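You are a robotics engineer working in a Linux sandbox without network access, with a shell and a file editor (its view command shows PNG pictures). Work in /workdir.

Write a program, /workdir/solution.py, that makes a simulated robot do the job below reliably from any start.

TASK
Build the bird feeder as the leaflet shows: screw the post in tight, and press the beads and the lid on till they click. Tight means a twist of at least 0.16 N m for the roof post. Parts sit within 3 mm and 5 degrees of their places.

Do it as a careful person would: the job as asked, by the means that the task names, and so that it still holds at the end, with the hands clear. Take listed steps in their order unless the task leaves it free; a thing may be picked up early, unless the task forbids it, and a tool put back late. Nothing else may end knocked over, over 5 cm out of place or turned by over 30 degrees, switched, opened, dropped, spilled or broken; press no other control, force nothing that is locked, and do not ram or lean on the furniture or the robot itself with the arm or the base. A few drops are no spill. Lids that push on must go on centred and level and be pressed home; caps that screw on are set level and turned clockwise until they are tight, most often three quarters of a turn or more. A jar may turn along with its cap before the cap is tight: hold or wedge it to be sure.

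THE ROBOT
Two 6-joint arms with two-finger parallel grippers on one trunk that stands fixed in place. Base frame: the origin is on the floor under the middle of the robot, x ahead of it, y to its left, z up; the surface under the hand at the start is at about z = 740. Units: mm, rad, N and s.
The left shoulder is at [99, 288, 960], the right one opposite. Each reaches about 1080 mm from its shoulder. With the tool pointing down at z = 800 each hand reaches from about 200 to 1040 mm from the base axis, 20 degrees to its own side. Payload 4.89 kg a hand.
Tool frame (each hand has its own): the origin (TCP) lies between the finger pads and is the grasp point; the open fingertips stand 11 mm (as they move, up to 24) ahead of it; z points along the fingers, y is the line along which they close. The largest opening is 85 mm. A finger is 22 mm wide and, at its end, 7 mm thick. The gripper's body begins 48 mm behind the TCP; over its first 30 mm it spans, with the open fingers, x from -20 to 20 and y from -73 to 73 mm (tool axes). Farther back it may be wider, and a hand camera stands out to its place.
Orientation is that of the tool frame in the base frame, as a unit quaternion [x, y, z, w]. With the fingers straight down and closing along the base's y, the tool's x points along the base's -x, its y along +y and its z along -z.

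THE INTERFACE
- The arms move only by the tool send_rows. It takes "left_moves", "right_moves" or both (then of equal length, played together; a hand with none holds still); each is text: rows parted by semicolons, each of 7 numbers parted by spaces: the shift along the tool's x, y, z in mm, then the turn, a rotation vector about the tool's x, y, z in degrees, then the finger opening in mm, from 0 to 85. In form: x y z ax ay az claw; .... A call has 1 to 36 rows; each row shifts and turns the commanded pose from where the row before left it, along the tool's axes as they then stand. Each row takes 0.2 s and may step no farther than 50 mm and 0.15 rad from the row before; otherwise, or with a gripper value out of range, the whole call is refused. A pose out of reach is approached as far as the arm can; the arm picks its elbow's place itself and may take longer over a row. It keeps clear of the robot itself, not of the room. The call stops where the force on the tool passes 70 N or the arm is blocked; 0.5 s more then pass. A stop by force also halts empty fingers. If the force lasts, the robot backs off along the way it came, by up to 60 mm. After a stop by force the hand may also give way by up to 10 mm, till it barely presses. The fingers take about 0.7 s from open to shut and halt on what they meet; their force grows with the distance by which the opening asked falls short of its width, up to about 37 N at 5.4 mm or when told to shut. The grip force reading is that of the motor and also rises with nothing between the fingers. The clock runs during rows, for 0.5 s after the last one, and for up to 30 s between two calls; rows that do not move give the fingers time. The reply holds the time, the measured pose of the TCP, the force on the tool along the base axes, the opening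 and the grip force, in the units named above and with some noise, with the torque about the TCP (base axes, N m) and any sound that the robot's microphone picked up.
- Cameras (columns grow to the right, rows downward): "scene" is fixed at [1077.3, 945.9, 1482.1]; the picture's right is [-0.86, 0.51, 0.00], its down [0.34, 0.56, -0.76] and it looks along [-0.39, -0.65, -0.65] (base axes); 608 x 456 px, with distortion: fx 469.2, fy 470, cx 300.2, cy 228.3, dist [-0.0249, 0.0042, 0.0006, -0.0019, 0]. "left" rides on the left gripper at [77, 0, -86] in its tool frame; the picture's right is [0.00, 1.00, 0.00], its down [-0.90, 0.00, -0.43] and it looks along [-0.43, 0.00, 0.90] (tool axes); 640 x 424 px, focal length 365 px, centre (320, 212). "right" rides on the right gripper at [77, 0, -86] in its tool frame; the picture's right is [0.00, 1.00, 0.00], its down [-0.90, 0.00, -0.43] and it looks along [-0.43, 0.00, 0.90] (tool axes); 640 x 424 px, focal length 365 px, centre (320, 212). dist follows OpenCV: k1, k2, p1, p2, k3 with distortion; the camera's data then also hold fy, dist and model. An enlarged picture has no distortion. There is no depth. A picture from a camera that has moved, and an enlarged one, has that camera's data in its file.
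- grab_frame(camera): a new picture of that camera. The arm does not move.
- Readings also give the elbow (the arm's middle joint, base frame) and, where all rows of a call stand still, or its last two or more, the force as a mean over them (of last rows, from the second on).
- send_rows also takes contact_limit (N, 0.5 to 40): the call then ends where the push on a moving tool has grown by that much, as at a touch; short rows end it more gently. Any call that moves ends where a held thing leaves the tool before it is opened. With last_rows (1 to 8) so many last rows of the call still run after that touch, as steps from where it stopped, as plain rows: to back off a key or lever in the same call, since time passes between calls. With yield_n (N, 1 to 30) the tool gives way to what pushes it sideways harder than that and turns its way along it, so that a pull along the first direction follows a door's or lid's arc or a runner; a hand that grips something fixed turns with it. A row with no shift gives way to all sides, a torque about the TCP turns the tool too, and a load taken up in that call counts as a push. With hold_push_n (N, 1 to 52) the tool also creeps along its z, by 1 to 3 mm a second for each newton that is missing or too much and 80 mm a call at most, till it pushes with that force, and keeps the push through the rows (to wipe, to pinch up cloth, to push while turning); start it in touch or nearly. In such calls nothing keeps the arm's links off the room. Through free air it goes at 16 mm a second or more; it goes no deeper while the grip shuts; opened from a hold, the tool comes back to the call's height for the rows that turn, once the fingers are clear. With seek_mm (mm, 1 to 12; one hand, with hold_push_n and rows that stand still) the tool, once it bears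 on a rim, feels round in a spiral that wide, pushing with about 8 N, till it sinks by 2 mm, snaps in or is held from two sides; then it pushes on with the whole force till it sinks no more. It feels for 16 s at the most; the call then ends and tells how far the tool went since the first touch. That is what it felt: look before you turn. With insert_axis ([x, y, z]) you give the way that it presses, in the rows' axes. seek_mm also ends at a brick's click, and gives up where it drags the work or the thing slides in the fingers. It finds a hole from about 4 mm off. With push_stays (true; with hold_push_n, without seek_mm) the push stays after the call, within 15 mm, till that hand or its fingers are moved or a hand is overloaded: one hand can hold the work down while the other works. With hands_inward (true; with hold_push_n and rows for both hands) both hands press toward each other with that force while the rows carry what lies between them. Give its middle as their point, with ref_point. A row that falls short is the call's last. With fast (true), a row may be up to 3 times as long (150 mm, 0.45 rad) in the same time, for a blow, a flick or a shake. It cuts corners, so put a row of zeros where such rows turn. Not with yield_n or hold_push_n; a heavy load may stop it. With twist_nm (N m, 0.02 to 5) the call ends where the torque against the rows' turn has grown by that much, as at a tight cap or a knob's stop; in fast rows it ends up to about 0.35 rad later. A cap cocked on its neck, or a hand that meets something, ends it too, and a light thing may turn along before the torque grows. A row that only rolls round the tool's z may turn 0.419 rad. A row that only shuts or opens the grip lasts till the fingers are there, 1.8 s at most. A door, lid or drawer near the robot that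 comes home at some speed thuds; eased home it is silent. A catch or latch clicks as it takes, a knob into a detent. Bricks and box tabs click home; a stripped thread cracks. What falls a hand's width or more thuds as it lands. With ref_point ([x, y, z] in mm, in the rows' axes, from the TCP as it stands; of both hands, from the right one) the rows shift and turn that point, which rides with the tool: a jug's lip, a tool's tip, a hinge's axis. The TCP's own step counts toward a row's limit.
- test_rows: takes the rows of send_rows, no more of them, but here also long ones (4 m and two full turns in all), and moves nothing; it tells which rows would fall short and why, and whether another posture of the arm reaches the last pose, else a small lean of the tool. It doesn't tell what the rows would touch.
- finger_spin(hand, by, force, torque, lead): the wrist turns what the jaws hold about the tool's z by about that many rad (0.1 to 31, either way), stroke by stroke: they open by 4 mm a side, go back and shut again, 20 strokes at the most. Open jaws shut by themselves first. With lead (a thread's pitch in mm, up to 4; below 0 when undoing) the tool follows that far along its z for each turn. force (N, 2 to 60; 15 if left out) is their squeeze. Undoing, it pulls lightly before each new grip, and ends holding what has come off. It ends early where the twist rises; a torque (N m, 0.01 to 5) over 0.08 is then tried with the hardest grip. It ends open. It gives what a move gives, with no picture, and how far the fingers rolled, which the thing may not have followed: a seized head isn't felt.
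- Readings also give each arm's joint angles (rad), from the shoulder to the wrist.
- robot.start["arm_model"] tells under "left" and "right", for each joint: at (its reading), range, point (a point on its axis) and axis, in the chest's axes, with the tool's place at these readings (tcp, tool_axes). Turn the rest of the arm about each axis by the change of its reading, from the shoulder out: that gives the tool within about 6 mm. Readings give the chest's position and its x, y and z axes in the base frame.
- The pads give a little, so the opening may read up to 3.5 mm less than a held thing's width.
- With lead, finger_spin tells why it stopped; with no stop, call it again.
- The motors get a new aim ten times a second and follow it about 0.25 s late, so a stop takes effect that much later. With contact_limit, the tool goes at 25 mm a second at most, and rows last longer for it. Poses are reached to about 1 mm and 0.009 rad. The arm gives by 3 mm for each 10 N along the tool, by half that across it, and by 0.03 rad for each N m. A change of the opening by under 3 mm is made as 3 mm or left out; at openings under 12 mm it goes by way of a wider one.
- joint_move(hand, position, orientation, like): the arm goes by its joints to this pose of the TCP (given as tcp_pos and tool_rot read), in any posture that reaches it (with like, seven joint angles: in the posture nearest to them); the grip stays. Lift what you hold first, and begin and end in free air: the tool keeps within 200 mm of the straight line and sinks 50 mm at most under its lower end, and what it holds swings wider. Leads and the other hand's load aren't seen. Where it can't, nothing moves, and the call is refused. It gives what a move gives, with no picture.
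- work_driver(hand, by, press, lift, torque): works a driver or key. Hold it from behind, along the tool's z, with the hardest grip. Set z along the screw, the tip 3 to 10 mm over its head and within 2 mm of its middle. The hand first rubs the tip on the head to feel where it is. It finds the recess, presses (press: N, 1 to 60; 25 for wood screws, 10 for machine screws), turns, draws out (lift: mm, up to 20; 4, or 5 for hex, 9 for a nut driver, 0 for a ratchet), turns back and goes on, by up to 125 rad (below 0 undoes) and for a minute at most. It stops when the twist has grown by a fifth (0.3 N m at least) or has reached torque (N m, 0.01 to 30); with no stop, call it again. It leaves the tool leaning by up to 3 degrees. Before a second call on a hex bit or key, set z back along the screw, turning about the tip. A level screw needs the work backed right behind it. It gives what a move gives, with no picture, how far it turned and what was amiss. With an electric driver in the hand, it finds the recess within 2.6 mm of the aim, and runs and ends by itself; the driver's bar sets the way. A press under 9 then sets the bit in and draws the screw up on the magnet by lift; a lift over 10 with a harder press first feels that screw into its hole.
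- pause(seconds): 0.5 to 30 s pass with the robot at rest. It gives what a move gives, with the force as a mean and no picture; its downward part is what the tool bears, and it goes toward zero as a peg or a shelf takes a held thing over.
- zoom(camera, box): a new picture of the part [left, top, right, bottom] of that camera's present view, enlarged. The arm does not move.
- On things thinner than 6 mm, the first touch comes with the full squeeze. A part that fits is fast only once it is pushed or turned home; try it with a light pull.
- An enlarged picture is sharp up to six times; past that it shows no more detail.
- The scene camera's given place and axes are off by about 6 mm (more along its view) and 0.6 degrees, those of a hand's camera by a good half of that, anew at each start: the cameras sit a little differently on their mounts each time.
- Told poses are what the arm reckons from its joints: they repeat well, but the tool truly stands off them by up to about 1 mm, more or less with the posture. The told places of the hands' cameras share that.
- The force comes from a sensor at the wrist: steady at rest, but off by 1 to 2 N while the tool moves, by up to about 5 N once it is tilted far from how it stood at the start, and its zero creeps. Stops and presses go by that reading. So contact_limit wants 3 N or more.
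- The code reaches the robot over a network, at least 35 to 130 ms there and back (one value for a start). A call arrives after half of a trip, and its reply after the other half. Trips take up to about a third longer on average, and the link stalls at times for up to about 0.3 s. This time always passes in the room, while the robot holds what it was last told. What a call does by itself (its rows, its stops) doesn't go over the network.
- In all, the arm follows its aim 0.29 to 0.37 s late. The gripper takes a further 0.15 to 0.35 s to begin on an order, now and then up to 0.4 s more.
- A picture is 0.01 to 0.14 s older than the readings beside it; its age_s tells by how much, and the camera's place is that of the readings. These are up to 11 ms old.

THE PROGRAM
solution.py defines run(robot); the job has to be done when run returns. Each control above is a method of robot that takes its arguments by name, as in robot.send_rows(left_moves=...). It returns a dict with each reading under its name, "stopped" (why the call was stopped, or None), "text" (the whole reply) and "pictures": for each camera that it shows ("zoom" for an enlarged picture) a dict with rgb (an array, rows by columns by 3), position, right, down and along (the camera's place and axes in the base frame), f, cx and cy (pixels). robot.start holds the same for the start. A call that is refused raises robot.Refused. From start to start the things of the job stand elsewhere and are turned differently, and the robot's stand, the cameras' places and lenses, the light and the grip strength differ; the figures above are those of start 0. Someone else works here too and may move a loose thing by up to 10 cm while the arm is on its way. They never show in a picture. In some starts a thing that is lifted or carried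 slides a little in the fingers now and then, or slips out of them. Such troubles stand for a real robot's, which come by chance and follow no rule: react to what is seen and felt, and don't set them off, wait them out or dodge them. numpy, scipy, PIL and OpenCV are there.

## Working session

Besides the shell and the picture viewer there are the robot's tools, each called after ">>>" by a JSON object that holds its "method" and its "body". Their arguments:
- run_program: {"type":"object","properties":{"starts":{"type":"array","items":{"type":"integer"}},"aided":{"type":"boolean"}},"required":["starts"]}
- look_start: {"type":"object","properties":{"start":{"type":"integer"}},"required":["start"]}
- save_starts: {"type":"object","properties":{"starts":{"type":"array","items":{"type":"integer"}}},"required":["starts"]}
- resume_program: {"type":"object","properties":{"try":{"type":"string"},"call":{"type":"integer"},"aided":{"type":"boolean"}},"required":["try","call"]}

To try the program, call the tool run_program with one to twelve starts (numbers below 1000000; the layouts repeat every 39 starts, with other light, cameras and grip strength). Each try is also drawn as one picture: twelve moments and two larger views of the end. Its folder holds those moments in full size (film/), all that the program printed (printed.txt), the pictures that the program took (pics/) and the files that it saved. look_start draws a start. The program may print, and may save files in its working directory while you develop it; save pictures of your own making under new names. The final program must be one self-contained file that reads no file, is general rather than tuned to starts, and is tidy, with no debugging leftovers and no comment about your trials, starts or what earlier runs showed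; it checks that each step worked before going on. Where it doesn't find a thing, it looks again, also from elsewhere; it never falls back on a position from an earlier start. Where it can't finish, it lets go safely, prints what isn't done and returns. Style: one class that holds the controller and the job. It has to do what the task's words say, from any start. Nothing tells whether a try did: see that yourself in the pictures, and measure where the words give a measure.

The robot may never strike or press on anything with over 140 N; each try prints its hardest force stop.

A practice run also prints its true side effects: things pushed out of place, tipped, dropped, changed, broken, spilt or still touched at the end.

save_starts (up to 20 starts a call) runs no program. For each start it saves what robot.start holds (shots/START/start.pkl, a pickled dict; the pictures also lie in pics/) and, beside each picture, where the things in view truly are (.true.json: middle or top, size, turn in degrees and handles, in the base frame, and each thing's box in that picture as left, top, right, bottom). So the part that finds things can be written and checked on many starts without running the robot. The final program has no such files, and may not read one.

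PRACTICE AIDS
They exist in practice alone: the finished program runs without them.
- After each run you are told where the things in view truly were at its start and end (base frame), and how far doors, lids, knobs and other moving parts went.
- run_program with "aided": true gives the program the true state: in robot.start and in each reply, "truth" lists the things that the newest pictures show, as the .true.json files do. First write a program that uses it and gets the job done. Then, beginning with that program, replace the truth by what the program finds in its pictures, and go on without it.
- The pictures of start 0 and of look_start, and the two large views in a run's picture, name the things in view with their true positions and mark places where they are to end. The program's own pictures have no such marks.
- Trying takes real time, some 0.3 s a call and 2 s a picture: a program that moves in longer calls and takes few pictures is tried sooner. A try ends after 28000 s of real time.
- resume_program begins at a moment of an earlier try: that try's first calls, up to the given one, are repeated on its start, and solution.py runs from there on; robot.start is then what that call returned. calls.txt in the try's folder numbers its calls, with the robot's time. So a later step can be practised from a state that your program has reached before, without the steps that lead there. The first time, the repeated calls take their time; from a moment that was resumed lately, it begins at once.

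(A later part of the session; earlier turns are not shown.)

```bash
cd /workdir; cat src/p2_vision.py
```

```text
# ---------------------------------------------------------------- pictures

# Hue (degrees) and saturation of each part, once the table has been balanced to grey.
COLOURS = {"post": (-20, 13, 0.4, 1), "bead": (39, 68, 0.4, 1), "board": (14, 39, 0.14, 0.7),
           "spool": (14, 42, 0.12, 0.7), "cup": (20, 48, 0.15, 0.7), "lid": (180, 215, 0.1, 0.65),
           "short rail": (210, 240, 0.25, 1), "long rail": (-60, 300, 0, 0.2),
           "thread": (160, 195, 0.35, 1)}
# The colour by which a part shows however it lies, and the other parts that have it too.
MARKS = {"cup": ("short rail", "short rail", "lid"), "spool": ("thread",),
         "short rail": ("short rail", "cup", "lid"), "long rail": ("long rail", "cup", "lid")}
# The least score (see judge) at which a thing counts as seen.
GOOD_FIT = {"board": 0.42, "post": 0.4, "cup": 0.32, "spool": 0.36, "long rail": 0.46,
            "short rail": 0.42, "bead": 0.36, "lid": 0.4}


def white_balance(rgb):
    """The colour of the pale surfaces in a picture."""
    pixels = cv2.blur(rgb, (5, 5)).reshape(-1, 3) + 1.0
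    bright = pixels.max(1)
    pale = pixels[(pixels.min(1) > 0.75 * bright) & (bright > 80) & (bright < 245)]
    return np.median(pale / pale.mean(1, keepdims=True), 0) if len(pale) > 500 else np.ones(3)


def make_view(picture, tool, opening, white, mount):
    """A picture with its camera's pose and what the searches below need of it."""
    told = np.eye(4)
    axes = np.column_stack([picture["right"], picture["down"], picture["along"]])
    told[:3] = np.column_stack([Rotation.from_matrix(axes).as_matrix(), picture["position"]])
    rgb = cv2.GaussianBlur((picture["rgb"] / white).astype(np.float32), (0, 0), 0.8)
    hue, saturation, _ = cv2.split(cv2.cvtColor(rgb / 255, cv2.COLOR_RGB2HSV))
    view = SimpleNamespace(rgb=rgb, hue=(hue + 60) % 360 - 60, saturation=saturation, slopes={},
                           told=told, told_focal=picture["f"], tool=tool, opening=int(opening),
                           centre=np.array([picture["cx"], picture["cy"]]) - 0.5)
    return remount(view, mount)


def remount(view, mount):
    """The view with its camera's shift, turn and focal length corrected."""
    camera = view.told @ frame(*mount[:6])
    return SimpleNamespace(**{**vars(view), "camera": camera, "eye": camera[:3, 3],
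                              "focal": view.told_focal * (1 + mount[6])})


def imagined_view(tool, opening):
    """What the hand's camera would take in from this tool pose."""
    camera = tool @ CAMERA
    return SimpleNamespace(camera=camera, eye=camera[:3, 3], focal=FOCAL, centre=PICTURE / 2,
                           tool=tool, opening=int(opening))


def project(view, points):
    local = (points - view.eye) @ view.camera[:3, :3]
    return view.centre + view.focal * local[..., :2] / np.maximum(local[..., 2:], 1)


def sight(view, pixels):
    flat = (np.asarray(pixels, float) - view.centre) / view.focal
    return np.concatenate([flat, np.ones_like(flat[..., :1])], -1) @ view.camera[:3, :3].T


def on_level(view, pixels, height):
    """Where the pixels lie if they show something this high over the table."""
    rays = sight(view, pixels)
    return view.eye + rays * (TABLE + height - view.eye[2]) / np.minimum(rays[..., 2:], -0.05)


def pixel_size(view, point):
    return max((point - view.eye) @ view.camera[:3, 2], 20) / view.focal


def sample(image, pixels):
    grid = pixels.astype(np.float32)
    return cv2.remap(image, grid[..., 0], grid[..., 1], cv2.INTER_LINEAR,
                     borderMode=cv2.BORDER_REPLICATE)


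def visible(view, points, others):
    """Which points are in the picture and behind neither the fingers nor the other things."""
    pixels = project(view, points)
    seen = ((pixels > 4) & (pixels < PICTURE - 5)).all(1)
    solids = [(view.tool, hulls("gripper", view.opening)[:5])]
    for pose, planes in solids + [(other.pose, hulls(other.kind)) for other in others]:
        if seen.any():
            back = inverse(pose)
            seen[seen] = ~shaded(apply(back, points[seen]), apply(back, view.eye), planes, 1.5)
    return seen


def behind(thing, point, eye):
    """Whether a point lies in a thing or, as seen from eye, behind it."""
    back = inverse(thing.pose)
    solids = hulls(thing.kind)[:1 if thing.kind == "board" else None]
    return shaded(apply(back, point[None]), apply(back, eye), solids, 3)[0]


def among(thing, things):
    return any(thing is other for other in things)


def coloured(view, kind):
    first, last, least, most = COLOURS[kind]
    return ((view.hue >= first) & (view.hue <= last) & (view.saturation >= least)
            & (view.saturation <= most) & (view.rgb.max(2) > 30))


# ---------------------------------------------------------------- outlines and how they fit

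def ring(x, y, z, radius, count):
    angles = np.arange(count) * 2 * np.pi / count
    out = np.column_stack([np.cos(angles), np.sin(angles), 0 * angles])
    return np.hstack([[x, y, z] + radius * out, np.cross([0, 0, 1], out)])


def edge(start, end, count):
    start, end = np.array(start, float), np.array(end, float)
    points = start + np.outer((np.arange(count) + 0.5) / count, end - start)
    return np.hstack([points, np.tile(unit(end - start), (count, 1))])


def turned_outline(profile, rings, eye):
    """The rings and the silhouette of a turned shape as seen from eye."""
    profile = np.array(profile, float)
    steps = np.diff(profile, axis=0)
    normals = unit(steps[:, ::-1] * [1, -1])
    spacing = np.sqrt(profile.max()) / 3
    lines = []
    for i, (radius, z) in enumerate(profile[1:-1], 1):
        circle = ring(0, 0, z, radius, int(np.clip(2 * np.pi * radius / spacing, 12, 90)))
        towards = (eye - circle[:, :3])
        local = np.column_stack([(towards[:, :2] * circle[:, :2]).sum(1) / radius, towards[:, 2]])
        below, above = local @ normals[i - 1] > 0, local @ normals[i] > 0
        lines.append(circle[below | above if i in rings else below ^ above])
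    reach, bearing = np.hypot(*eye[:2]) + 1e-6, np.arctan2(eye[1], eye[0])
    for start, step, normal in zip(profile, steps, normals):
        level = normal[0] * start[0] - normal[1] * (eye[2] - start[1])
        if abs(level) < abs(normal[0]) * reach:
            for angle in bearing + np.array([1, -1]) * np.arccos(level / (normal[0] * reach)):
                ends = [(r * np.cos(angle), r * np.sin(angle), z) for r, z in (start, start + step)]
                lines.append(edge(*ends, int(np.hypot(*step) / spacing) + 1))
    lines = np.vstack(lines)
    rays = lines[:, None, :3] + unit(eye - lines[:, None, :3]) * np.geomspace(1, 150, 40)[:, None]
    body = np.interp(rays[..., 2], profile[:, 1], profile[:, 0], 0, 0)
    return lines[~(np.hypot(rays[..., 0], rays[..., 1]) < body - 0.15).any(1)]


def outline(kind, eye):
    """Points and directions, a row each, along the edges that a thing shows from eye."""
    if kind in PROFILES:
        return turned_outline(*PROFILES[kind], eye)
    if kind == "leaflet":
        sheet = pieces(kind)[0][[0, 1, 4, 3]]
        return np.vstack([edge(sheet[i], sheet[(i + 1) % 4], 40) for i in range(4)])
    length, width, height = BOXES[kind]
    half, middle = np.array(BOXES[kind]) / 2, np.array([0, 0, height / 2])
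    facing = np.sign(eye - middle) * (np.abs(eye - middle) > half)
    lines = []
    for first, second in combinations(block((-1, 1), (-1, 1), (-1, 1)), 2):
        if (first != second).sum() == 1 and ((first == second) & (first == facing)).any():
            count = int(np.clip(np.abs(first - second) @ half / 1.5, 0, 28))
            lines.append(edge(middle + first * half, middle + second * half, count))
    if kind != "board":
        lines += [ring(x * RAIL_HOLES[kind], 0, height * (facing[2] > 0), 4, 20)
                  for x in (1, -1) if facing[2]]
        return np.vstack(lines)
    lines += [ring(*pocket, height, 18, 24) for pocket in POCKETS]
    for dowel in DOWELS:
        side = unit(np.cross([0, 0, 1], eye - [*dowel, 0])) * 3
        lines += [edge([*dowel, low] + s, [*dowel, high] + s, 6) for s in (side, -side)
                  for low, high in ((height + 3, DOWEL_TOP - 10), (DOWEL_TOP - 8, DOWEL_TOP - 2))]
        lines.append(ring(*dowel, DOWEL_TOP, 1.8, 12))
    return np.vstack(lines)


def lines_in(view, kind, pose, others):
    """The part of a thing's outline that the view shows, and how large a share that is.
    The board's outline includes what is fitted to it."""
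    lines = outline(kind, apply(inverse(pose), view.eye))
    riders = [other for other in others if kind == "board" and other.seat is not None]
    others = [other for other in others if not among(other, riders)]
    riders = [SimpleNamespace(kind=rider.kind, seat=rider.seat, pose=pose @ rider.seat)
              for rider in riders]
    seen = visible(view, apply(pose, lines[:, :3]), others + riders)
    for rider in riders:
        more = outline(rider.kind, apply(inverse(rider.pose), view.eye))
        more = more[::len(more) // 40 + 1]
        rest = others + [other for other in riders if other is not rider]
        seen = np.r_[seen, visible(view, apply(rider.pose, more[:, :3]), rest)]
        more = np.hstack([apply(rider.seat, more[:, :3]), more[:, 3:] @ rider.seat[:3, :3].T])
        lines = np.vstack([lines, more])
    return lines[seen], seen.mean()


def trace(view, lines, poses):
    """The pixels of the lines and their normals in the picture, for one pose or many."""
    turns, shifts = np.swapaxes(poses[..., :3, :3], -1, -2), poses[..., None, :3, 3]
    pixels = project(view, lines[:, :3] @ turns + shifts)
    along = unit(project(view, (lines[:, :3] + 0.1 * lines[:, 3:]) @ turns + shifts) - pixels)
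    return pixels, along[..., ::-1] * [1, -1]


def support(view, lines, poses, blur=1.0):
    """For each pose, how well (0 to 1) the picture's edges run along the lines."""
    if blur not in view.slopes:
        smooth = cv2.GaussianBlur(np.log(view.rgb + 15), (0, 0), 0.7 * blur)
        gx, gy = (cv2.Sobel(smooth, -1, *order, scale=blur / 8) for order in ((1, 0), (0, 1)))
        view.slopes[blur] = np.dstack([(g * h).sum(2) for g, h in ((gx, gx), (gx, gy), (gy, gy))])
    pixels, normals = trace(view, lines, poses)
    xx, xy, yy = np.moveaxis(sample(view.slopes[blur], pixels), -1, 0)
    nx, ny = np.moveaxis(normals, -1, 0)
    across = np.maximum(xx * nx * nx + 2 * xy * nx * ny + yy * ny * ny, 0)
    along = np.sqrt(np.maximum(xx + yy - across, 0))
    strength = np.maximum(np.sqrt(across) - 2 * along, 0)
    return (strength / (strength + along + 0.02)).mean(-1)


def nearest_edges(view, lines, pose, reach):
    """The strongest edge across each line, within reach pixels."""
    pixels, normals = trace(view, lines, pose)
    steps = np.arange(-reach - 1, reach + 1.1, 0.5)
    probes = pixels[:, None] + steps[:, None] * normals[:, None]
    sideways = normals[:, None, ::-1] * [1, -1]
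    profile = sum(sample(view.rgb, probes + k * sideways) for k in (-1, 0, 1)) / 3
    slope, steps = np.linalg.norm(profile[:, 2:] - profile[:, :-2], axis=2), steps[1:-1]
    best = (slope * (1 - 0.5 * (steps / reach) ** 2))[:, 1:-1].argmax(1) + 1
    before, peak, after = (slope[np.arange(len(best)), best + k] for k in (-1, 0, 1))
    offset = steps[best] + 0.25 * (before - after) / np.minimum(before - 2 * peak + after, -1e-6)
    good = (peak >= before) & (peak >= after) & (peak > 4)
    return lines[good, :3], (pixels + offset[:, None] * normals)[good], normals[good]


def shifted(pose, pivot, change):
    """The pose after a shift and a turn that are given in the pivot's frame."""
    return pivot @ frame(*change) @ inverse(pivot) @ pose


def sweep(view, kind, pose, pivot, spread, others, branches=1):
    """The best pose on ever finer grids that start out as wide as spread. Of the first grid,
    so many of the best poses are followed up."""
    lines = lines_in(view, kind, pose, others)[0]
    if len(lines) < 12:
        return pose
    lines = lines[::len(lines) // 150 + 1]
    pixels = trace(view, lines, np.array([shifted(pose, pivot, change) for change in np.diag(spread)]))[0]
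    width = np.percentile(np.linalg.norm(pixels - trace(view, lines, pose)[0], axis=2), 80, axis=1)
    step = 1.0
    while np.prod(2 * np.round(width / step) + 1) > 800 * branches:
        step *= 1.2
    counts = np.round(width / step).astype(int)
    cells = np.array(list(product(*(range(-n, n + 1) for n in counts))))
    grid = cells / np.maximum(counts, 1)
    changes = np.tile(np.eye(4), (len(grid), 1, 1))
    changes[:, :3, 3] = (grid * spread)[:, :3]
    changes[:, :3, :3] = Rotation.from_rotvec((grid * spread)[:, 3:]).as_matrix()
    poses = pivot @ changes @ inverse(pivot) @ pose
    scores = support(view, lines, poses, float(np.round(step))) * (1 - 0.04 * (grid**2).sum(1))
    if step < 1.5:
        return poses[scores.argmax()]
    found = []
    for _ in range(branches):
        best = scores.argmax()
        scores[np.abs(cells - cells[best]).max(1) < 3] = 0
        found.append(sweep(view, kind, poses[best], pivot,
                           spread * np.minimum(1.5 * step / (width + 1e-9), 1), others))
    return max(found, key=lambda place: judge(view, kind, place, others)[1])


def refine(views, kind, pose, pivot, doubt, others, reaches=(3, 2), mount=None):
    """Fits a thing's outline to the views. doubt gives the freedom of each of the pose's six
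    numbers and, with mount, that of the camera's seven too. Returns both."""
    doubt = np.array(doubt, float)
    free = np.flatnonzero(doubt)

    def unpack(values):
        change = np.zeros(len(doubt))
        change[free] = values * doubt[free]
        moved = views if mount is None else [remount(view, mount + change[6:]) for view in views]
        return shifted(pose, pivot, change[:6]), moved, change[6:]

    def misses(values):
        place, moved, _ = unpack(values)
        return np.concatenate([((project(view, apply(place, points)) - pixels) * normals).sum(1)
                               for view, (points, pixels, normals) in zip(moved, edges)])

    values = np.zeros(len(free))
    for reach in reaches:
        place, moved, _ = unpack(values)
        shown = [lines_in(view, kind, place, others)[0] for view in moved]
        edges = [nearest_edges(view, lines, place, reach) if len(lines) else
                 (np.zeros((0, 3)), np.zeros((0, 2)), np.zeros((0, 2)))
                 for view, lines in zip(moved, shown)]
        for _ in range(5):
            miss = misses(values)
            slopes = np.column_stack([misses(values + nudge) - miss
                                      for nudge in 1e-4 * np.eye(len(free))]) / 1e-4
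            weighted = slopes.T * 0.3 / (1 + (4 * miss / reach) ** 2)
            values = values - np.linalg.solve(weighted @ slopes + np.eye(len(free)),
                                              weighted @ miss + values)
    place, _, change = unpack(values)
    return place, None if mount is None else mount + change


def judge(view, kind, pose, others, colour=0.25):
    """How much of a thing the view should show at this pose, and how well it does (0 to 1).
    A wrong colour costs this share of the score; glare can wash it out."""
    lines, share = lines_in(view, kind, pose, others)
    if len(lines) < 12:
        return 0.0, 0.0
    if kind in BOXES:
        length, width, height = BOXES[kind]
        spots = block(np.linspace(-0.3, 0.3, 9) * length, (-width / 5, width / 5), [height])
    else:
        radius, height = {"post": (4, 85), "cup": (13, 44), "spool": (8.5, 28), "bead": (5, 11),
                          "lid": (65, 12)}[kind]
        spots = ring(0, 0, height, radius, 16)[:, :3]
    spots = apply(pose, spots)
    spots = spots[visible(view, spots, [other for other in others if other.kind != "board"])]
    tint = 1.0
    if len(spots) > 3:
        u, v = project(view, spots).round().astype(int).T
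        tint = min(coloured(view, kind)[v, u].mean() / 0.5, 1)
    return share, support(view, lines, pose[None])[0] * (1 - colour * (1 - tint))


def locate(view, kind, pose, slack, others):
    """The pose of a thing that rests within slack mm of where it is thought to be."""
    swivel = min(slack / 70, 0.15) if kind in BOXES or on_side(pose) else 0
    found = []
    for turn in (0, np.pi) if kind == "post" and on_side(pose) else (0,):
        pivot = frame(*middle_of(kind, pose))
        place = sweep(view, kind, shifted(pose, pivot, [0, 0, 0, 0, 0, turn]), pivot,
                      np.array([slack, slack, 0, 0, 0, swivel]), others)
        pivot = frame(*middle_of(kind, place))
        found.append(refine([view], kind, place, pivot, [4, 4, 0, 0, 0, swivel], others)[0])
    return max(found, key=lambda place: judge(view, kind, place, others)[1])


def locate_held(view, kind, pose, grip):
    """The pose of a held part that may have slid between the fingers or swung round the grip.
    One picture tells little of depth, so that changes only where the part is seen to have slid."""
    along = apply(inverse(grip), view.eye)
    pivot = grip @ frame(ry=np.arctan2(along[0], along[2]))
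    swing = 0.05 * (kind != "bead")
    tilt, reaches = (0.03, (10, 6, 3, 2)) if kind == "post" else (0.005, (5, 3, 2))
    doubt = np.array([2, 0.5, 2, tilt, swing, tilt])
    swept = sweep(view, kind, pose, pivot, np.array([9, 0, 9, 0, 4 * swing, 0]), [], 3)
    fits = [refine([view], kind, start, pivot, doubt * [1, 1, deep, 1, 1, 1], [], reaches)[0]
            for start, deep in ((pose, 0), (pose, 1), (swept, 1))]
    slid = abs(apply(inverse(pivot) @ fits[0] @ inverse(pose), grip[:3, 3])[0]) > 0.9
    scores = np.array([judge(view, kind, fit, [])[1] for fit in fits])
    best = np.argmax(scores + [-0.1 if slid else 0.2, 0.06, 0])
    return fits[best] if scores[best] > GOOD_FIT[kind] else None


# ---------------------------------------------------------------- finding things

def patches(view, kind, height, least):
    """The patches of a part's colour, as (middle, heading, length, width, border) at a height."""
    mask = cv2.morphologyEx(coloured(view, kind).astype(np.uint8), cv2.MORPH_OPEN,
                            np.ones((7, 7) if kind == "board" else (3, 3)))
    for contour in cv2.findContours(mask, cv2.RETR_LIST, cv2.CHAIN_APPROX_NONE)[0]:
        border = on_level(view, contour[:, 0], height)[:, :2].astype(np.float32)
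        if cv2.contourArea(border) > least and cv2.contourArea(contour, True) < 0:
            middle, size, angle = cv2.minAreaRect(border)
            heading = (angle + 90 * (size[1] > size[0])) * DEG
            yield np.array(middle), heading, max(size), min(size), border


def peaks(image, size, least):
    rows, cols = np.nonzero((image > least) & (image >= cv2.dilate(image, np.ones((size, size)))))
    order = np.argsort(-image[rows, cols])[:80]
    return np.column_stack([cols, rows])[order]


def guesses(view):
    """Rough (kind, poses, slack) of what in a view looks like a part on the table."""
    def flat(middle, heading=0.0):
        return frame(middle[0], middle[1], TABLE, rz=heading)

    for middle, heading, length, width, _ in patches(view, "board", 18, 14000):
        if length < 290 and width < 220:
            yield "board", [flat(middle, heading + turn) for turn in (0, np.pi / 2)], 35
    for middle, _, length, _, _ in patches(view, "lid", 10, 5000):
        if length < 210:
            yield "lid", [flat(middle)], 45
    for middle, heading, length, _, border in patches(view, "post", 14, 600):
        if length < 400:
            foot = border[np.linalg.norm(border - view.eye[:2], axis=1).argmin()]
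            standing = flat(foot + 16 * unit(middle - foot))
            yield "post", [standing, resting("post", middle, RESTS["post"][0], heading)], 15
    for middle, heading, length, width, _ in patches(view, "short rail", 10, 1200):
        if length < 165 and width < 40:
            along = np.array([np.cos(heading), np.sin(heading)]) * (142 - length) / 2
            yield "short rail", [flat(middle + k * along, heading) for k in (1, -1)], 7
    for middle, _, length, width, _ in patches(view, "bead", 11, 130):
        if length < 48 and width < 32:
            yield "bead", [flat(middle)], 5
    scale = pixel_size(view, on_level(view, view.centre, 20))
    grey = np.log(view.rgb.max(2) + 15)
    size = int(8 / scale) * 2 + 1
    dark = cv2.morphologyEx(grey, cv2.MORPH_BLACKHAT, np.ones((size, size)))
    seeds = cv2.GaussianBlur(np.minimum(dark, 0.4) * coloured(view, "cup"), (0, 0), 11 / scale)
    for pixel in peaks(seeds, 2 * size + 1, 0.07)[:8]:
        yield "cup", [flat(on_level(view, pixel, 44))], 10
    spots = peaks(cv2.GaussianBlur(dark, (0, 0), 2 / scale), size, 0.25)
    holes = []
    for pixel in spots:
        for kind, height in (("spool", 28), ("long rail", 12)):
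            place = on_level(view, pixel, height)
            around = project(view, ring(*place, 7.5, 12)[:, :3])[None]
            if ((sample(grey, around) > grey[pixel[1], pixel[0]] + 0.2).mean() > 0.9
                    and sample(coloured(view, kind).astype(np.float32), around).mean() > 0.55):
                if kind == "spool":
                    yield kind, [flat(place)], 4
                else:
                    holes.append(place)
    for a, b in combinations(holes, 2):
        if abs(np.linalg.norm(b - a) - 2 * RAIL_HOLES["long rail"]) < 8:
            yield "long rail", [flat((a + b) / 2, np.arctan2(*(b - a)[1::-1]))], 3


def silhouette(view, solids, margin):
    """The pixels of the convex solids, each given by its corners, and so many more round them."""
    mask = np.zeros(PICTURE[::-1], np.uint8)
    for corners in solids:
        hull = cv2.convexHull(np.clip(project(view, corners), -5000, 5000).astype(np.int32))
        cv2.fillConvexPoly(mask, hull, 1)
    return cv2.dilate(mask, np.ones((2 * int(margin) + 1,) * 2)) > 0


def strays(view, kind, others):
    """The pixels that have a part's colour and belong to none of the other things."""
    colour, *alike = MARKS.get(kind, (kind,))
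    scale = pixel_size(view, on_level(view, view.centre, 20))
    mask = coloured(view, colour)
    if kind == "long rail":
        grey = view.rgb.mean(2)
        weights, field = (mask * grey**4).astype(np.float32), (int(100 / scale),) * 2
        mask &= grey * cv2.blur(weights, field) > 1.06 * cv2.blur(weights * grey, field)
    solids = [apply(view.tool, piece) for piece in pieces("gripper", view.opening)[:5]]
    solids += [apply(other.pose, piece) for other in others for piece in pieces(other.kind)
               if other.kind in (kind, "leaflet", *alike)]
    return mask & ~silhouette(view, solids, 3 / scale + 1)


def clues(view, kind, others):
    """Points that may belong to a part of this kind, however it lies."""
    mask = strays(view, kind, others).astype(np.uint8)
    thin = int(5 / pixel_size(view, on_level(view, view.centre, 20))) * (kind != "cup")
    mask = cv2.morphologyEx(mask, cv2.MORPH_OPEN, np.ones((thin + 1, thin + 1)))
    mask = cv2.morphologyEx(mask, cv2.MORPH_CLOSE, np.ones((7, 7)))
    _, _, stats, centres = cv2.connectedComponentsWithStats(mask)
    points = on_level(view, centres[1:], 20)
    least = 30 if kind == "cup" else 5 * size_of(kind) / (1 + (size_of(kind) < 30))
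    return [point for point, area in zip(points, stats[1:, cv2.CC_STAT_AREA])
            if area * pixel_size(view, point) ** 2 > least]


def identify(views, kind, point, levels, others):
    """The ways in which a part may lie near point on one of the levels, as (score, pose)."""
    size, first = size_of(kind), views[0]
    near = [clue for clue in clues(first, kind, others) if np.linalg.norm(clue - point) < 25 + size / 3]
    pixel = project(first, min(near or [point], key=lambda clue: np.linalg.norm(clue - point)))
    for level, tilt in product(levels, (0, *RESTS[kind])):
        count = 1 if tilt % 180 == 0 and kind in PROFILES else 9 if tilt % 90 == 0 and kind != "post" else 18
        for heading in np.arange(count) * 20 * DEG:
            height = middle_of(kind, resting(kind, point, tilt, heading, level))[2] - TABLE
            pose = resting(kind, on_level(first, pixel, height), tilt, heading, level)
            pose = locate(first, kind, pose, min(size / 2, 35), others)
            free = 0.1 * (tilt % 180 > 0)
            doubt = [3, 3, 25 * free, free * (kind in BOXES), free, 0.1 * (count > 1)]
            pose = refine(views, kind, pose, frame(*middle_of(kind, pose), rz=heading), doubt,
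                          others, (10, 6, 3, 2))[0]
            shares, scores = np.array([judge(view, kind, pose, others, 0) for view in views]).T
            score = shares @ scores / max(shares.sum(), 0.4 * len(views))
            yield score - 0.2 * free, raised(pose, max(-lowest(kind, pose), 0))


def landmarks(view):
    """The rays to a view's SIFT features, and their descriptors."""
    grey = cv2.equalizeHist(np.clip(view.rgb.mean(2), 0, 255).astype(np.uint8))
    points, descriptors = cv2.SIFT_create(1500, contrastThreshold=0.02).detectAndCompute(grey, None)
    return unit(sight(view, np.array([point.pt for point in points]).reshape(-1, 2))), descriptors


def triangulate(first, second):
    """The points in space that two views both show."""
    (rays, marks), (other_rays, other_marks) = first.landmarks, second.landmarks
    base = second.eye - first.eye
    if min(len(rays), len(other_rays)) < 2 or np.linalg.norm(base) < 50:
        return np.zeros((0, 3))
    pairs = [(best.queryIdx, best.trainIdx)
             for best, next_best in cv2.BFMatcher().knnMatch(marks, other_marks, 2)
             if best.distance < 0.8 * next_best.distance]
    i, j = np.array(pairs, int).reshape(-1, 2).T
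    normals = np.cross(rays[i], other_rays[j])
    sines = np.linalg.norm(normals, axis=1) + 1e-9
    lengths = (np.cross(base, other_rays[j]) * normals).sum(1) / sines**2
    good = (sines > 0.12) & (np.abs(normals @ base) / sines < 6) & (lengths > 150)
    return (first.eye + lengths[:, None] * rays[i])[good]


def fit_leaflet(cloud, views):
    """The leaflet's pose from points in space, and the share of its width that they cover."""
    height = cloud[:, 2] - TABLE
    cloud = cloud[(height > 30) & (height < LEAFLET_HEIGHT)]
    setback = (cloud[:, 2] - TABLE) * LEAFLET_SLOPE
    best = np.zeros(len(cloud), bool), 0.0, 0.0
    for heading in np.arange(0, 360) * DEG if len(cloud) else ():
        depth = cloud[:, :2] @ [np.cos(heading), np.sin(heading)] - setback
        ordered = np.sort(depth)
        start = ordered[(np.searchsorted(ordered, ordered + 10) - np.arange(len(depth))).argmax()]
        on_sheet = (depth >= start) & (depth < start + 10)
        if on_sheet.sum() > best[0].sum():
            best = on_sheet, heading, start + 5
    on_sheet, heading, depth = best
    if on_sheet.sum() < 25 or np.std(cloud[on_sheet, 2]) < 20:
        return None, 0.0
    left, right = np.percentile(cloud[on_sheet, :2] @ [-np.sin(heading), np.cos(heading)], [2, 98])
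    pose = frame(rz=heading) @ frame(depth, (left + right) / 2, TABLE)
    slack = max(LEAFLET_WIDTH - (right - left), 30) / 2
    poses = np.array([pose @ frame(y=y) for y in np.arange(-slack, slack, 2)])
    shown = [(view, lines_in(view, "leaflet", pose, [])[0]) for view in views]
    scores = sum((support(view, lines, poses, 3.0) * len(lines) for view, lines in shown
                  if len(lines)), np.zeros(len(poses)))
    return poses[scores.argmax()], (right - left) / LEAFLET_WIDTH


# ---------------------------------------------------------------- grasps

def grasps(kind, leans):
    """(cost, tool pose in the part's frame) of the ways to hold a part, the handiest first."""
    width, height, floor = HOLDS[kind]
    offsets = {"long rail": (0, 25, -25, 42, -42, 55, -55), "short rail": (0, 18, -18, 32, -32),
               "post": (0,)}
    found = []
    for lean, offset in product(np.array(leans) * DEG, offsets.get(kind, (0, 5, -5))):
        depth = (height - floor - 11 * abs(np.sin(lean))) / np.cos(lean)
        hold = pointing((offset, 0, height), 0, lean) @ frame(z=max(depth, -2) - fingertip(width))
        found.append((2 * lean**2 + abs(lean) + abs(offset) / (80 if kind in BOXES else 3), hold))
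    return sorted(found, key=lambda grasp: grasp[0])


def side_grasps(kind, slants):
    """The same for a turned part that is to lie on its side before or after. The tool slants
    this far from the part's axis, either way round."""
    width, length = HOLDS[kind][0], height_of(kind)
    height = {"post": HOLDS["post"][1], "cup": 30}.get(kind, length / 2)
    found = []
    for slant, side in product(np.array(slants) * DEG, (1, -1)):
        sine, cosine, spare = np.sin(slant), abs(np.cos(slant)), 1 + 1.5 * abs(np.cos(2 * slant))
        standing = height if slant < np.pi / 2 else length - height
        depth = min((min(width / 2, 22) - spare - 11 * cosine) / sine,
                    (standing - spare - 11 * sine) / max(cosine, 0.01) if cosine > 0.55 else 20)
        if depth > 2:
            hold = pointing((0, 0, height), 0, side * slant) @ frame(z=depth - fingertip(width))
            found.append((abs(slant - slants[0] * DEG) + 0.5 * (side < 0), hold))
    return sorted(found, key=lambda grasp: grasp[0])


def end_grasps(kind):
    """The same for a short turned part on its side, taken from end to end."""
    length = height_of(kind)
    if length > 50:
        return []
    ahead = frame(z=min(HOLDS[kind][0] / 2, 17) - 3 - fingertip(length))
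    return [(3, frame(z=length / 2) @ frame(ry=np.pi / 2) @ frame(rz=turn) @ ahead)
            for turn in (np.pi / 2, -np.pi / 2)]


def like_poses(kind, pose):
    """The poses that look the same as this one and leave the fingers' line level."""
    count = 24 if kind in PROFILES and not on_side(pose) else 2
    return [pose @ frame(rz=2 * np.pi * k / count) for k in range(count)]
```

```bash
cd /workdir; cat src/p3_job.py
```

```text
# ---------------------------------------------------------------- the job

class BirdFeeder:
    """The controller of both arms, its picture of the table, and the job itself."""

    def __init__(self, robot):
        self.robot = robot
        self.now = dict(robot.start)
        self.white = {hand: white_balance(robot.start["pictures"][hand]["rgb"]) for hand in MIRROR}
        self.mount = {hand: np.zeros(7) for hand in MIRROR}
        self.opening = {hand: 85 for hand in MIRROR}
        self.calibrated, self.parked = set(), set()
        self.hand = self.main = "left"
        self.things = []
        self.board = self.leaflet = self.held = None
        self.cloud, self.wide_views = np.zeros((0, 3)), []
        self.worktop, self.last_missed = np.zeros((0, 2)), None
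        self.overview, self.mirages, self.dropped = None, [], False
        self.heard = ""

    # ------------------------------------------------------------ moving

    def reading(self, name):
        return np.array(self.now[f"{self.hand}_{name}"])

    @property
    def tool(self):
        return frame(*self.reading("tcp_pos"), *Rotation.from_quat(self.reading("tool_rot")).as_rotvec())

    def send(self, poses, **options):
        """Takes the tool through the poses. False if something stopped it."""
        rows = []
        for before, after in zip([self.tool] + poses, poses):
            step = inverse(before) @ after
            numbers = *step[:3, 3], *turn_of(step) / DEG, self.opening[self.hand]
            rows.append(" ".join(f"{number:.3f}" for number in numbers))
        for first in range(0, len(rows), 36):
            moves = {f"{self.hand}_moves": ";".join(rows[first:first + 36])}
            self.now.update(self.robot.send_rows(**moves, **options))
            self.heard += " ".join(line for line in self.now["text"].splitlines()
                                   if line.startswith("heard"))
            if self.now["stopped"]:
                if "left the tool" in self.now["stopped"]:
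                    self.lose_held()
                return False
        return True

    def move(self, goal, step=40.0, **options):
        return self.send(straight(self.tool, goal, step) + [goal], **options)

    def fingers(self, opening):
        self.opening[self.hand] = opening
        self.send([self.tool])

    def settle(self, goal):
        """Ends within a fraction of a mm of goal. The joints stick, so each try comes from above."""
        for _ in range(4):
            above = raised(goal, 6)
            self.send(straight(self.tool, above, 20) + straight(above, goal, 3) + [goal])
            error = inverse(goal) @ self.tool
            if distance(goal, self.tool) < 0.4 and np.linalg.norm(turn_of(error)) < 0.5 * DEG:
                return

    def lower(self, by, step=1.0, force=4.0):
        """Goes straight down by so many mm at most. True if it has touched something."""
        return not self.move(raised(self.tool, -by), step, contact_limit=force)

    def rise(self, by):
        """Goes straight up, as far as the arm reaches."""
        while by > 0 and joints_for(self.hand, raised(self.tool, by)) is None:
            by -= 5
        self.move(raised(self.tool, max(by, 3)), 25)

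    def others(self, *left_out):
        return [thing for thing in self.things if not among(thing, left_out)]

    def room(self, hand, tool, opening, ignored=None, within=15.0):
        """The gaps round the gripper and the arm at this tool pose, or None if out of reach."""
        joints = joints_for(hand, tool)
        if joints is None:
            return None
        obstacles = [column for thing in self.others(ignored, self.held) for column in thing.columns]
        gripper, arm = apply(tool, skin("gripper", int(opening))), arm_at(hand, joints)[1]
        body = gripper[skin("gripper", int(opening))[:, 2] < -30]
        return np.r_[gaps(gripper, obstacles, within), gaps(arm, obstacles, within + 60) - 60,
                     min(body[:, 2].min() - TABLE - 5, arm[:, 2].min() - TABLE - 70, within)]

    def elbow_room(self, tool):
        """The least gap round the arm and what it holds."""
        found = self.room(self.hand, tool, self.reading("opening"), within=25.0)
        if found is None:
            return -np.inf
        if self.held is None:
            return min(found.min(), tool[2, 3] - TABLE - 25)
        load = apply(tool @ self.held.in_hand, skin(self.held.kind))
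        obstacles = [column for thing in self.others(self.held) for column in thing.columns]
        return min(found.min(), gaps(load, obstacles, 25.0).min(), load[:, 2].min() - TABLE)

    def route(self, start, goal):
        """A clear way to goal: up, across by the joints, and down. None if there is none."""
        spare = np.clip(min(self.elbow_room(start), self.elbow_room(goal)) - 2, -5, 10)
        top = max(start[2, 3], goal[2, 3])
        for lift, inward in product((0, 20, 50, 90, 150, 220, 300), (0, 120)):
            ends = [within_reach(self.hand, raised(pose, top + lift - pose[2, 3]), inward)
                    for pose in (start, goal)]
            if ends[0] is None or ends[1] is None:
                continue
            across = by_joints(self.hand, *ends) + ends[1:]
            up, down = straight(start, ends[0], 40), straight(ends[1], goal, 40)
            way = up + up[-1:] + across + down + [goal]
            away = ((min(distance(pose, start), distance(pose, goal)), pose) for pose in halved(way))
            if all(self.elbow_room(pose) >= min(spare + far / 3, 18) for far, pose in away if far > 1):
                return way
        return None

    def outside(self, points):
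        """How far the points lie outside the stretch of table on which the parts were found."""
        planes = faces(self.worktop)
        return (points[..., :2] @ planes[:, :2].T + planes[:, 2]).max(-1)

    def effort(self, poses):
        """How far a load goes by these poses. It counts for more where that is high up, over the
        board, or towards the table's edge."""
        places = np.array([middle_of(self.held.kind, pose @ self.held.in_hand) for pose in poses])
        edge = np.array(BOXES["board"][:2]) / 2 + size_of(self.held.kind) / 4 + 15
        over = (np.abs(apply(inverse(self.board.pose), places)[:, :2]) < edge).all(1)
        weights = 3 * over + (places[:, 2] - TABLE) / 50 + np.clip(self.outside(places) / 10 + 1, 0, 6)
        return np.linalg.norm(np.diff(places, axis=0), axis=1) @ weights[1:]

    def carrying_route(self, goal):
        """A way for a load that keeps it low and beside the board for as long as can be."""
        start, board = self.tool, self.board.pose
        ways = [self.route(start, goal)]
        if ways[0] is None or joints_for(self.hand, start) is None or distance(start, goal) < 100:
            return ways[0]
        x, y = np.array(BOXES["board"][:2]) / 2 + min(size_of(self.held.kind), 150) / 2 + 30
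        seat = np.clip(apply(inverse(board), goal[:3, 3]), -85, 85)
        spots = apply(board, np.vstack([block((-x, x), (-y, seat[1], y), [0]),
                                        block(seat[:1], (-y, y), [0])]))
        direct, rounds = [start] + by_joints(self.hand, start, goal), []
        for turns in [*permutations(spots, 1), *permutations(spots, 2)]:
            lengths = np.cumsum(np.linalg.norm(np.diff([start[:3, 3], *turns, goal[:3, 3]], axis=0)[:, :2], axis=1))
            stops = [direct[int(length / lengths[-1] * (len(direct) - 1))].copy() for length in lengths[:-1]]
            for stop, turn in zip(stops, turns):
                stop[:3, 3] = *turn[:2], min(start[2, 3], goal[2, 3])
            rounds.append(list(zip([start] + stops, stops + [goal])))
        rounds.sort(key=lambda legs: self.effort([pose for leg in legs for pose in between(*leg, 6)]))
        for legs in rounds[:10]:
            if all(self.elbow_room(stop) >= 18 for stop, _ in legs[1:]):
                parts = [self.route(*leg) for leg in legs]
                ways += [sum(parts, [])] if all(parts) else []
        return min(ways, key=self.effort)

    def travel(self, goal):
        """Goes to goal by a clear way; with a load, at half the pace."""
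        way = self.route(self.tool, goal) if self.held is None else self.carrying_route(goal)
        if way is None:
            return False
        self.parked.discard(self.hand)
        return self.send(way if self.held is None else halved([self.tool] + way)[1:] + [goal])

    def park(self):
        if self.hand not in self.parked:
            side = MIRROR[self.hand][1]
            if not self.travel(pointing((340, 420 * side, 1120), 0)):
                raise RuntimeError(f"the {self.hand} arm has no way back")
            self.parked.add(self.hand)

    def use(self, hand):
        """Goes on with this hand, the other one drawn back."""
        for self.hand in sorted(MIRROR, key=lambda name: name == hand):
            if self.hand != hand:
                self.park()

    # ------------------------------------------------------------ seeing

    def look(self, at=None, size=0.0):
        """The view from the hand, or that of a field so many mm wide round a point."""
        if at is None:
            picture = self.robot.grab_frame(camera=self.hand)["pictures"][self.hand]
        else:
            whole = imagined_view(self.tool, 0)
            half = PICTURE * np.clip(size / pixel_size(whole, at) / PICTURE[0], 0.25, 1) / 2
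            middle = np.clip(project(whole, at), half, PICTURE - half)
            box = [int(value) for value in (*(middle - half), *(middle + half))]
            picture = self.robot.zoom(camera=self.hand, box=box)["pictures"]["zoom"]
        return self.view_of(picture)

    def view_of(self, picture):
        return make_view(picture, self.tool, self.reading("opening"), self.white[self.hand],
                         self.mount[self.hand])

    def put(self, thing, pose):
        """Notes where a thing is. What is fitted to the board goes along with the board."""
        thing.pose, thing.columns = pose, columns(thing.kind, pose)
        if thing is self.board:
            for part in self.things:
                if part.seat is not None:
                    self.put(part, pose @ part.seat)

    def add(self, kind, pose, blur, view):
        thing = SimpleNamespace(kind=kind, blur=blur, seen_from=view.eye, seat=None, in_hand=None,
                                failures=0, moved=False, doubted=self.dropped)
        self.put(thing, pose)
        self.things.append(thing)
        return thing

    def forget(self, thing):
        self.things = self.others(thing)
        self.last_missed, self.overview = thing.pose[:2, 3], None

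    def lose_held(self):
        if self.held is not None:
            self.put(self.held, self.tool @ self.held.in_hand)
            self.forget(self.held)
            self.held, self.dropped, self.mirages = None, True, []
            for part in self.loose():
                part.doubted |= np.linalg.norm(part.pose[:2, 3] - self.last_missed) < 120

    def loose(self, kind=None):
        return [thing for thing in self.others(self.held) if thing.kind in STEPS
                and thing.seat is None and kind in (None, thing.kind)]

    def fitted(self, kind):
        return [thing for thing in self.things if thing.kind == kind and thing.seat is not None]

    def missing(self):
        """The kinds of which not all are accounted for."""
        return [kind for kind, count in [("board", 1)] + [(k, len(STEPS[k])) for k in STEPS]
                if sum(thing.kind == kind for thing in self.things) < count]

    def blur(self, view, pose):
        """About how far off a place that is read from this view may be."""
        return pixel_size(view, pose[:3, 3]) * (1 if self.hand in self.calibrated else 2)

    def follow(self, thing, view):
        """Looks for a known thing in a view: True if seen, False if gone, None if unclear."""
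        others = self.others(thing)
        share = lines_in(view, thing.kind, thing.pose, others)[1]
        if share < (0.08 if thing is self.board else 0.4):
            return None
        blur = self.blur(view, thing.pose)
        for slack in (2 + 3 * max(blur, thing.blur), 20):
            pose = locate(view, thing.kind, thing.pose, slack, others)
            if judge(view, thing.kind, pose, others)[1] > GOOD_FIT[thing.kind] * (slack + 80) / 100:
                if blur < 1.5 * thing.blur + 0.6 or distance(pose, thing.pose) > 4 * blur:
                    thing.blur = blur
                    self.put(thing, pose)
                return True
        return False if share > 0.7 and blur < 1.5 * thing.blur + 0.5 else None

    def mirage(self, point):
        """Whether close looks have twice found nothing here."""
        return sum(np.linalg.norm((point - other)[:2]) < 25 for other in self.mirages) > 1

    def covered(self, view, kind, pose):
        """Whether a known thing stands where this one would be, or in front of it."""
        others = self.others(self.board if kind == "board" else None)
        obstacles = [column for thing in others for column in thing.columns]
        return (any(behind(thing, middle_of(kind, pose), view.eye) for thing in others)
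                or kind != "board" and gaps(apply(pose, skin(kind)), obstacles, 1).min() < -8)

    def observe(self, view):
        """Brings the picture of the table up to date. Returns the things that the view shows."""
        if self.held is not None:
            self.put(self.held, self.tool @ self.held.in_hand)
        seen = []
        for thing in [self.board] * (self.board is not None) + self.loose():
            found = self.follow(thing, view)
            if found and not any(behind(other, middle_of(thing.kind, thing.pose), view.eye)
                                 for other in seen if other.kind == thing.kind):
                seen.append(thing)
            elif found is not None and thing is not self.board:
                self.forget(thing)
        wanted = {*self.missing(), *(thing.kind for thing in self.loose())}
        if not among(self.board, seen):
            wanted.add("board")
        for kind, poses, slack in guesses(view):
            if kind not in wanted or self.covered(view, kind, poses[0]):
                continue
            others = self.others(self.board if kind == "board" else None)
            poses = [locate(view, kind, pose, slack, others) for pose in poses]
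            marks = [judge(view, kind, pose, others, 1.0) for pose in poses]
            best = int(np.argmax([score * min(share, 0.6) for share, score in marks]))
            pose, (share, score) = poses[best], marks[best]
            surplus = kind != "board" and kind not in self.missing()
            if (share < 0.5 + 0.2 * surplus or score < GOOD_FIT[kind] + 0.05 * surplus
                    or self.covered(view, kind, pose) or self.mirage(middle_of(kind, pose))):
                continue
            if kind != "board" or self.board is None:
                seen.append(self.add(kind, pose, self.blur(view, pose), view))
            else:
                ahead = self.board.pose[:3, 0]
                self.put(self.board, max(like_poses(kind, pose), key=lambda like: like[:3, 0] @ ahead))
                seen.append(self.board)
            if kind == "board":
                self.board = seen[-1]
                wanted.remove(kind)
        return seen

    def viewpoint(self, hand, target, away, turn=0.0, leans=(0, 10, 20, 30, 40), floor=0.0):
        """A clear tool pose from which the camera sees target from so many mm away."""
        bearing = np.arctan2(*(target - ARM_BASE * MIRROR[hand])[1::-1])
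        for lean, share in product(leans, (1, 0.75, 0.5, 0.25, 0)):
            tool = pointing(target, bearing + turn * share, lean * DEG)
            tool = tool @ frame(*(away * np.array([0.35, 0, -0.937]) - CAMERA[:3, 3]))
            found = self.room(hand, tool, 85, within=30.0)
            if found is not None and found.min() >= 25 and tool[2, 3] >= floor:
                return tool
        return None

    def overlook(self, target, turn=0.0, away=480):
        """Takes in the table round target from high up, with whichever hand can."""
        floor = TABLE + (LEAFLET_HEIGHT + 50 if self.leaflet is None else 150)
        for hand, extra in product(sorted(MIRROR, key=lambda name: name != self.main), (0, 130)):
            tool = self.viewpoint(hand, target, away + extra, turn, (10, 20, 30), floor)
            if tool is not None:
                self.use(hand)
                if self.held is None:
                    self.opening[hand] = 85
                if self.travel(tool):
                    self.take_in(self.look())
                    return

    def take_in(self, view):
        """Observes a wide view, and uses it to place the leaflet while that is uncertain."""
        if self.leaflet is None or self.leaflet.blur > 0.25:
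            view.landmarks = landmarks(view)
            self.cloud = np.vstack([self.cloud] + [triangulate(old, view) for old in self.wide_views])
            self.wide_views.append(view)
            pose, share = fit_leaflet(self.cloud, self.wide_views)
            if pose is not None:
                self.things = self.others(self.leaflet)
                self.leaflet = self.add("leaflet", pose, 1 - share, view)
                for thing in self.loose():
                    if behind(self.leaflet, middle_of(thing.kind, thing.pose), thing.seen_from):
                        self.things = self.others(thing)
        self.observe(view)
        self.overview = view

    def examine(self, kind, point, known=None):
        """Looks closely, from three sides, how a part lies near point, and notes it."""
        others, views, size = self.others(known), [], size_of(kind)
        self.use(self.main)
        self.opening[self.hand] = 85
        for turn, away in product((0, 110, -110, 60, -60, 160, -160), (175, 240)):
            tool = self.viewpoint(self.hand, point, away + size / 2, turn * DEG, (15, 25, 0))
            if tool is None or len(views) == 3:
                continue
            eye = (tool @ CAMERA)[:3, 3]
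            if (all(unit(view.eye - point) @ unit(eye - point) < 0.88 for view in views)
                    and not any(behind(other, point + [0, 0, 8], eye) for other in others
                                if other.kind in ("post", "lid", "leaflet"))
                    and self.travel(tool)):
                views.append(self.look(point, 70 + 2.2 * size))
        if not views:
            self.overlook(point, away=330)
            return among(known, self.things)
        self.follow(self.board, views[0])
        levels = {0} | {round(apply(thing.pose, pieces(thing.kind)[0])[:, 2].max() - TABLE)
                        for thing in others if thing.kind not in ("post", "lid", "leaflet")
                        and gaps(np.array([[*point[:2], TABLE]]), thing.columns, 30).min() < 10}
        score, pose = max(identify(views, kind, point, levels, others), key=lambda way: way[0])
        if score < GOOD_FIT[kind]:
            self.mirages.append(point)
            self.things = others
            return False
        known = known or self.add(kind, pose, 0.0, views[0])
        known.blur, known.doubted = 0.5, False
        self.put(known, pose)
        return True

    def find_fallen(self, kind):
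        """Examines what the last wide view shows of this kind's colour that nothing explains."""
        view, self.overview = self.overview, None
        middle = self.board.pose[:2, 3] if self.last_missed is None else self.last_missed
        points = [point for point in ([] if view is None else clues(view, kind, self.things))
                  if np.linalg.norm(point[:2] - middle) < 450 and not self.mirage(point)]
        points.sort(key=lambda point: np.linalg.norm(point[:2] - middle))
        return any(self.examine(kind, point) for point in points[:3])

    def search(self, done):
        """Looks over the table until done() holds: where a thing was last missed, then from one
        known place to the next, and all that again from nearer by."""
        for turn, away in ((0, 480), (60 * DEG, 380), (-60 * DEG, 300)):
            visited = []
            while not done():
                spots = [middle_of(thing.kind, thing.pose)[:2] for thing in self.others(self.held)
                         if thing.kind not in ("leaflet", "bead")] + list(self.worktop)
                spots = np.array(spots or [(700, y) for y in (0, 300, -300)])
                if visited:
                    apart = np.linalg.norm(spots[:, None] - visited, axis=2).min(1)
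                    if apart.max() < away / 3.5:
                        break
                    visited.append(spots[apart.argmax()])
                else:
                    visited.append(spots.mean(0) if self.last_missed is None else self.last_missed)
                self.overlook(np.r_[visited[-1], TABLE], turn, away)
        return done()

    def calibrate(self, thing):
        """Finds how the camera really sits on the hand, from views of one thing."""
        views = []
        for away, turn, lean in ((330, 0, 0), (200, -100, 0), (300, -60, 20), (190, 0, -15),
                                 (300, 60, 20), (200, 100, 0)):
            tool = self.viewpoint(self.hand, middle_of(thing.kind, thing.pose), away, turn * DEG,
                                  range(lean, 41, 10))
            if tool is not None and self.travel(tool):
                view, before = self.look(), thing.pose
                if among(thing, self.observe(view)):
                    views.append(view)
                if distance(before, thing.pose) > 15 or not among(thing, self.things):
                    return False
        if len(views) < 3:
            return False
        doubt = [5, 5, 1, 0, 0, 0.03 * (thing.kind in BOXES)] + [4] * 3 + [0.007] * 3 + [0.003]
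        pose, mount = refine(views, thing.kind, thing.pose, frame(*thing.pose[:3, 3]), doubt,
                             self.others(thing), (14, 10, 6, 4, 2, 2), self.mount[self.hand])
        if np.mean([judge(remount(view, mount), thing.kind, pose, self.others(thing))[1]
                    for view in views]) < GOOD_FIT[thing.kind]:
            return False
        self.mount[self.hand] = mount
        self.calibrated.add(self.hand)
        self.put(thing, raised(pose, thing.pose[2, 3] - pose[2, 3]))
        return True

    def get_bearings(self):
        """Finds the board, the leaflet and the parts, and chooses the hand that builds."""
        for self.hand in MIRROR:
            self.take_in(self.view_of(self.robot.start["pictures"][self.hand]))
        if not self.search(lambda: self.board is not None):
            raise RuntimeError("the board is not to be seen")
        middle = self.board.pose[:3, 3]
        self.main = min(MIRROR, key=lambda hand: np.hypot(*(middle - ARM_BASE * MIRROR[hand])[:2]))
        for turn in (-30, 30, 0, -60, 60):
            if self.leaflet is None:
                self.overlook(middle + 120 * unit(middle * [1, 1, 0]), turn * DEG)
            elif self.leaflet.blur > 0.25:
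                self.overlook(apply(self.leaflet.pose, np.array([0, 2 * turn, 0])), turn * DEG)
        for _ in range(4):
            self.search(lambda: not self.missing())
            self.worktop = np.vstack([apply(thing.pose, pieces(thing.kind)[0])[:, :2]
                                      for thing in self.things if thing.kind not in ("post", "lid", "leaflet")])
            self.use(self.main)
            if self.calibrate(self.board):
                return
            self.overlook(self.board.pose[:3, 3])
        raise RuntimeError("the camera could not be calibrated on the board")
```

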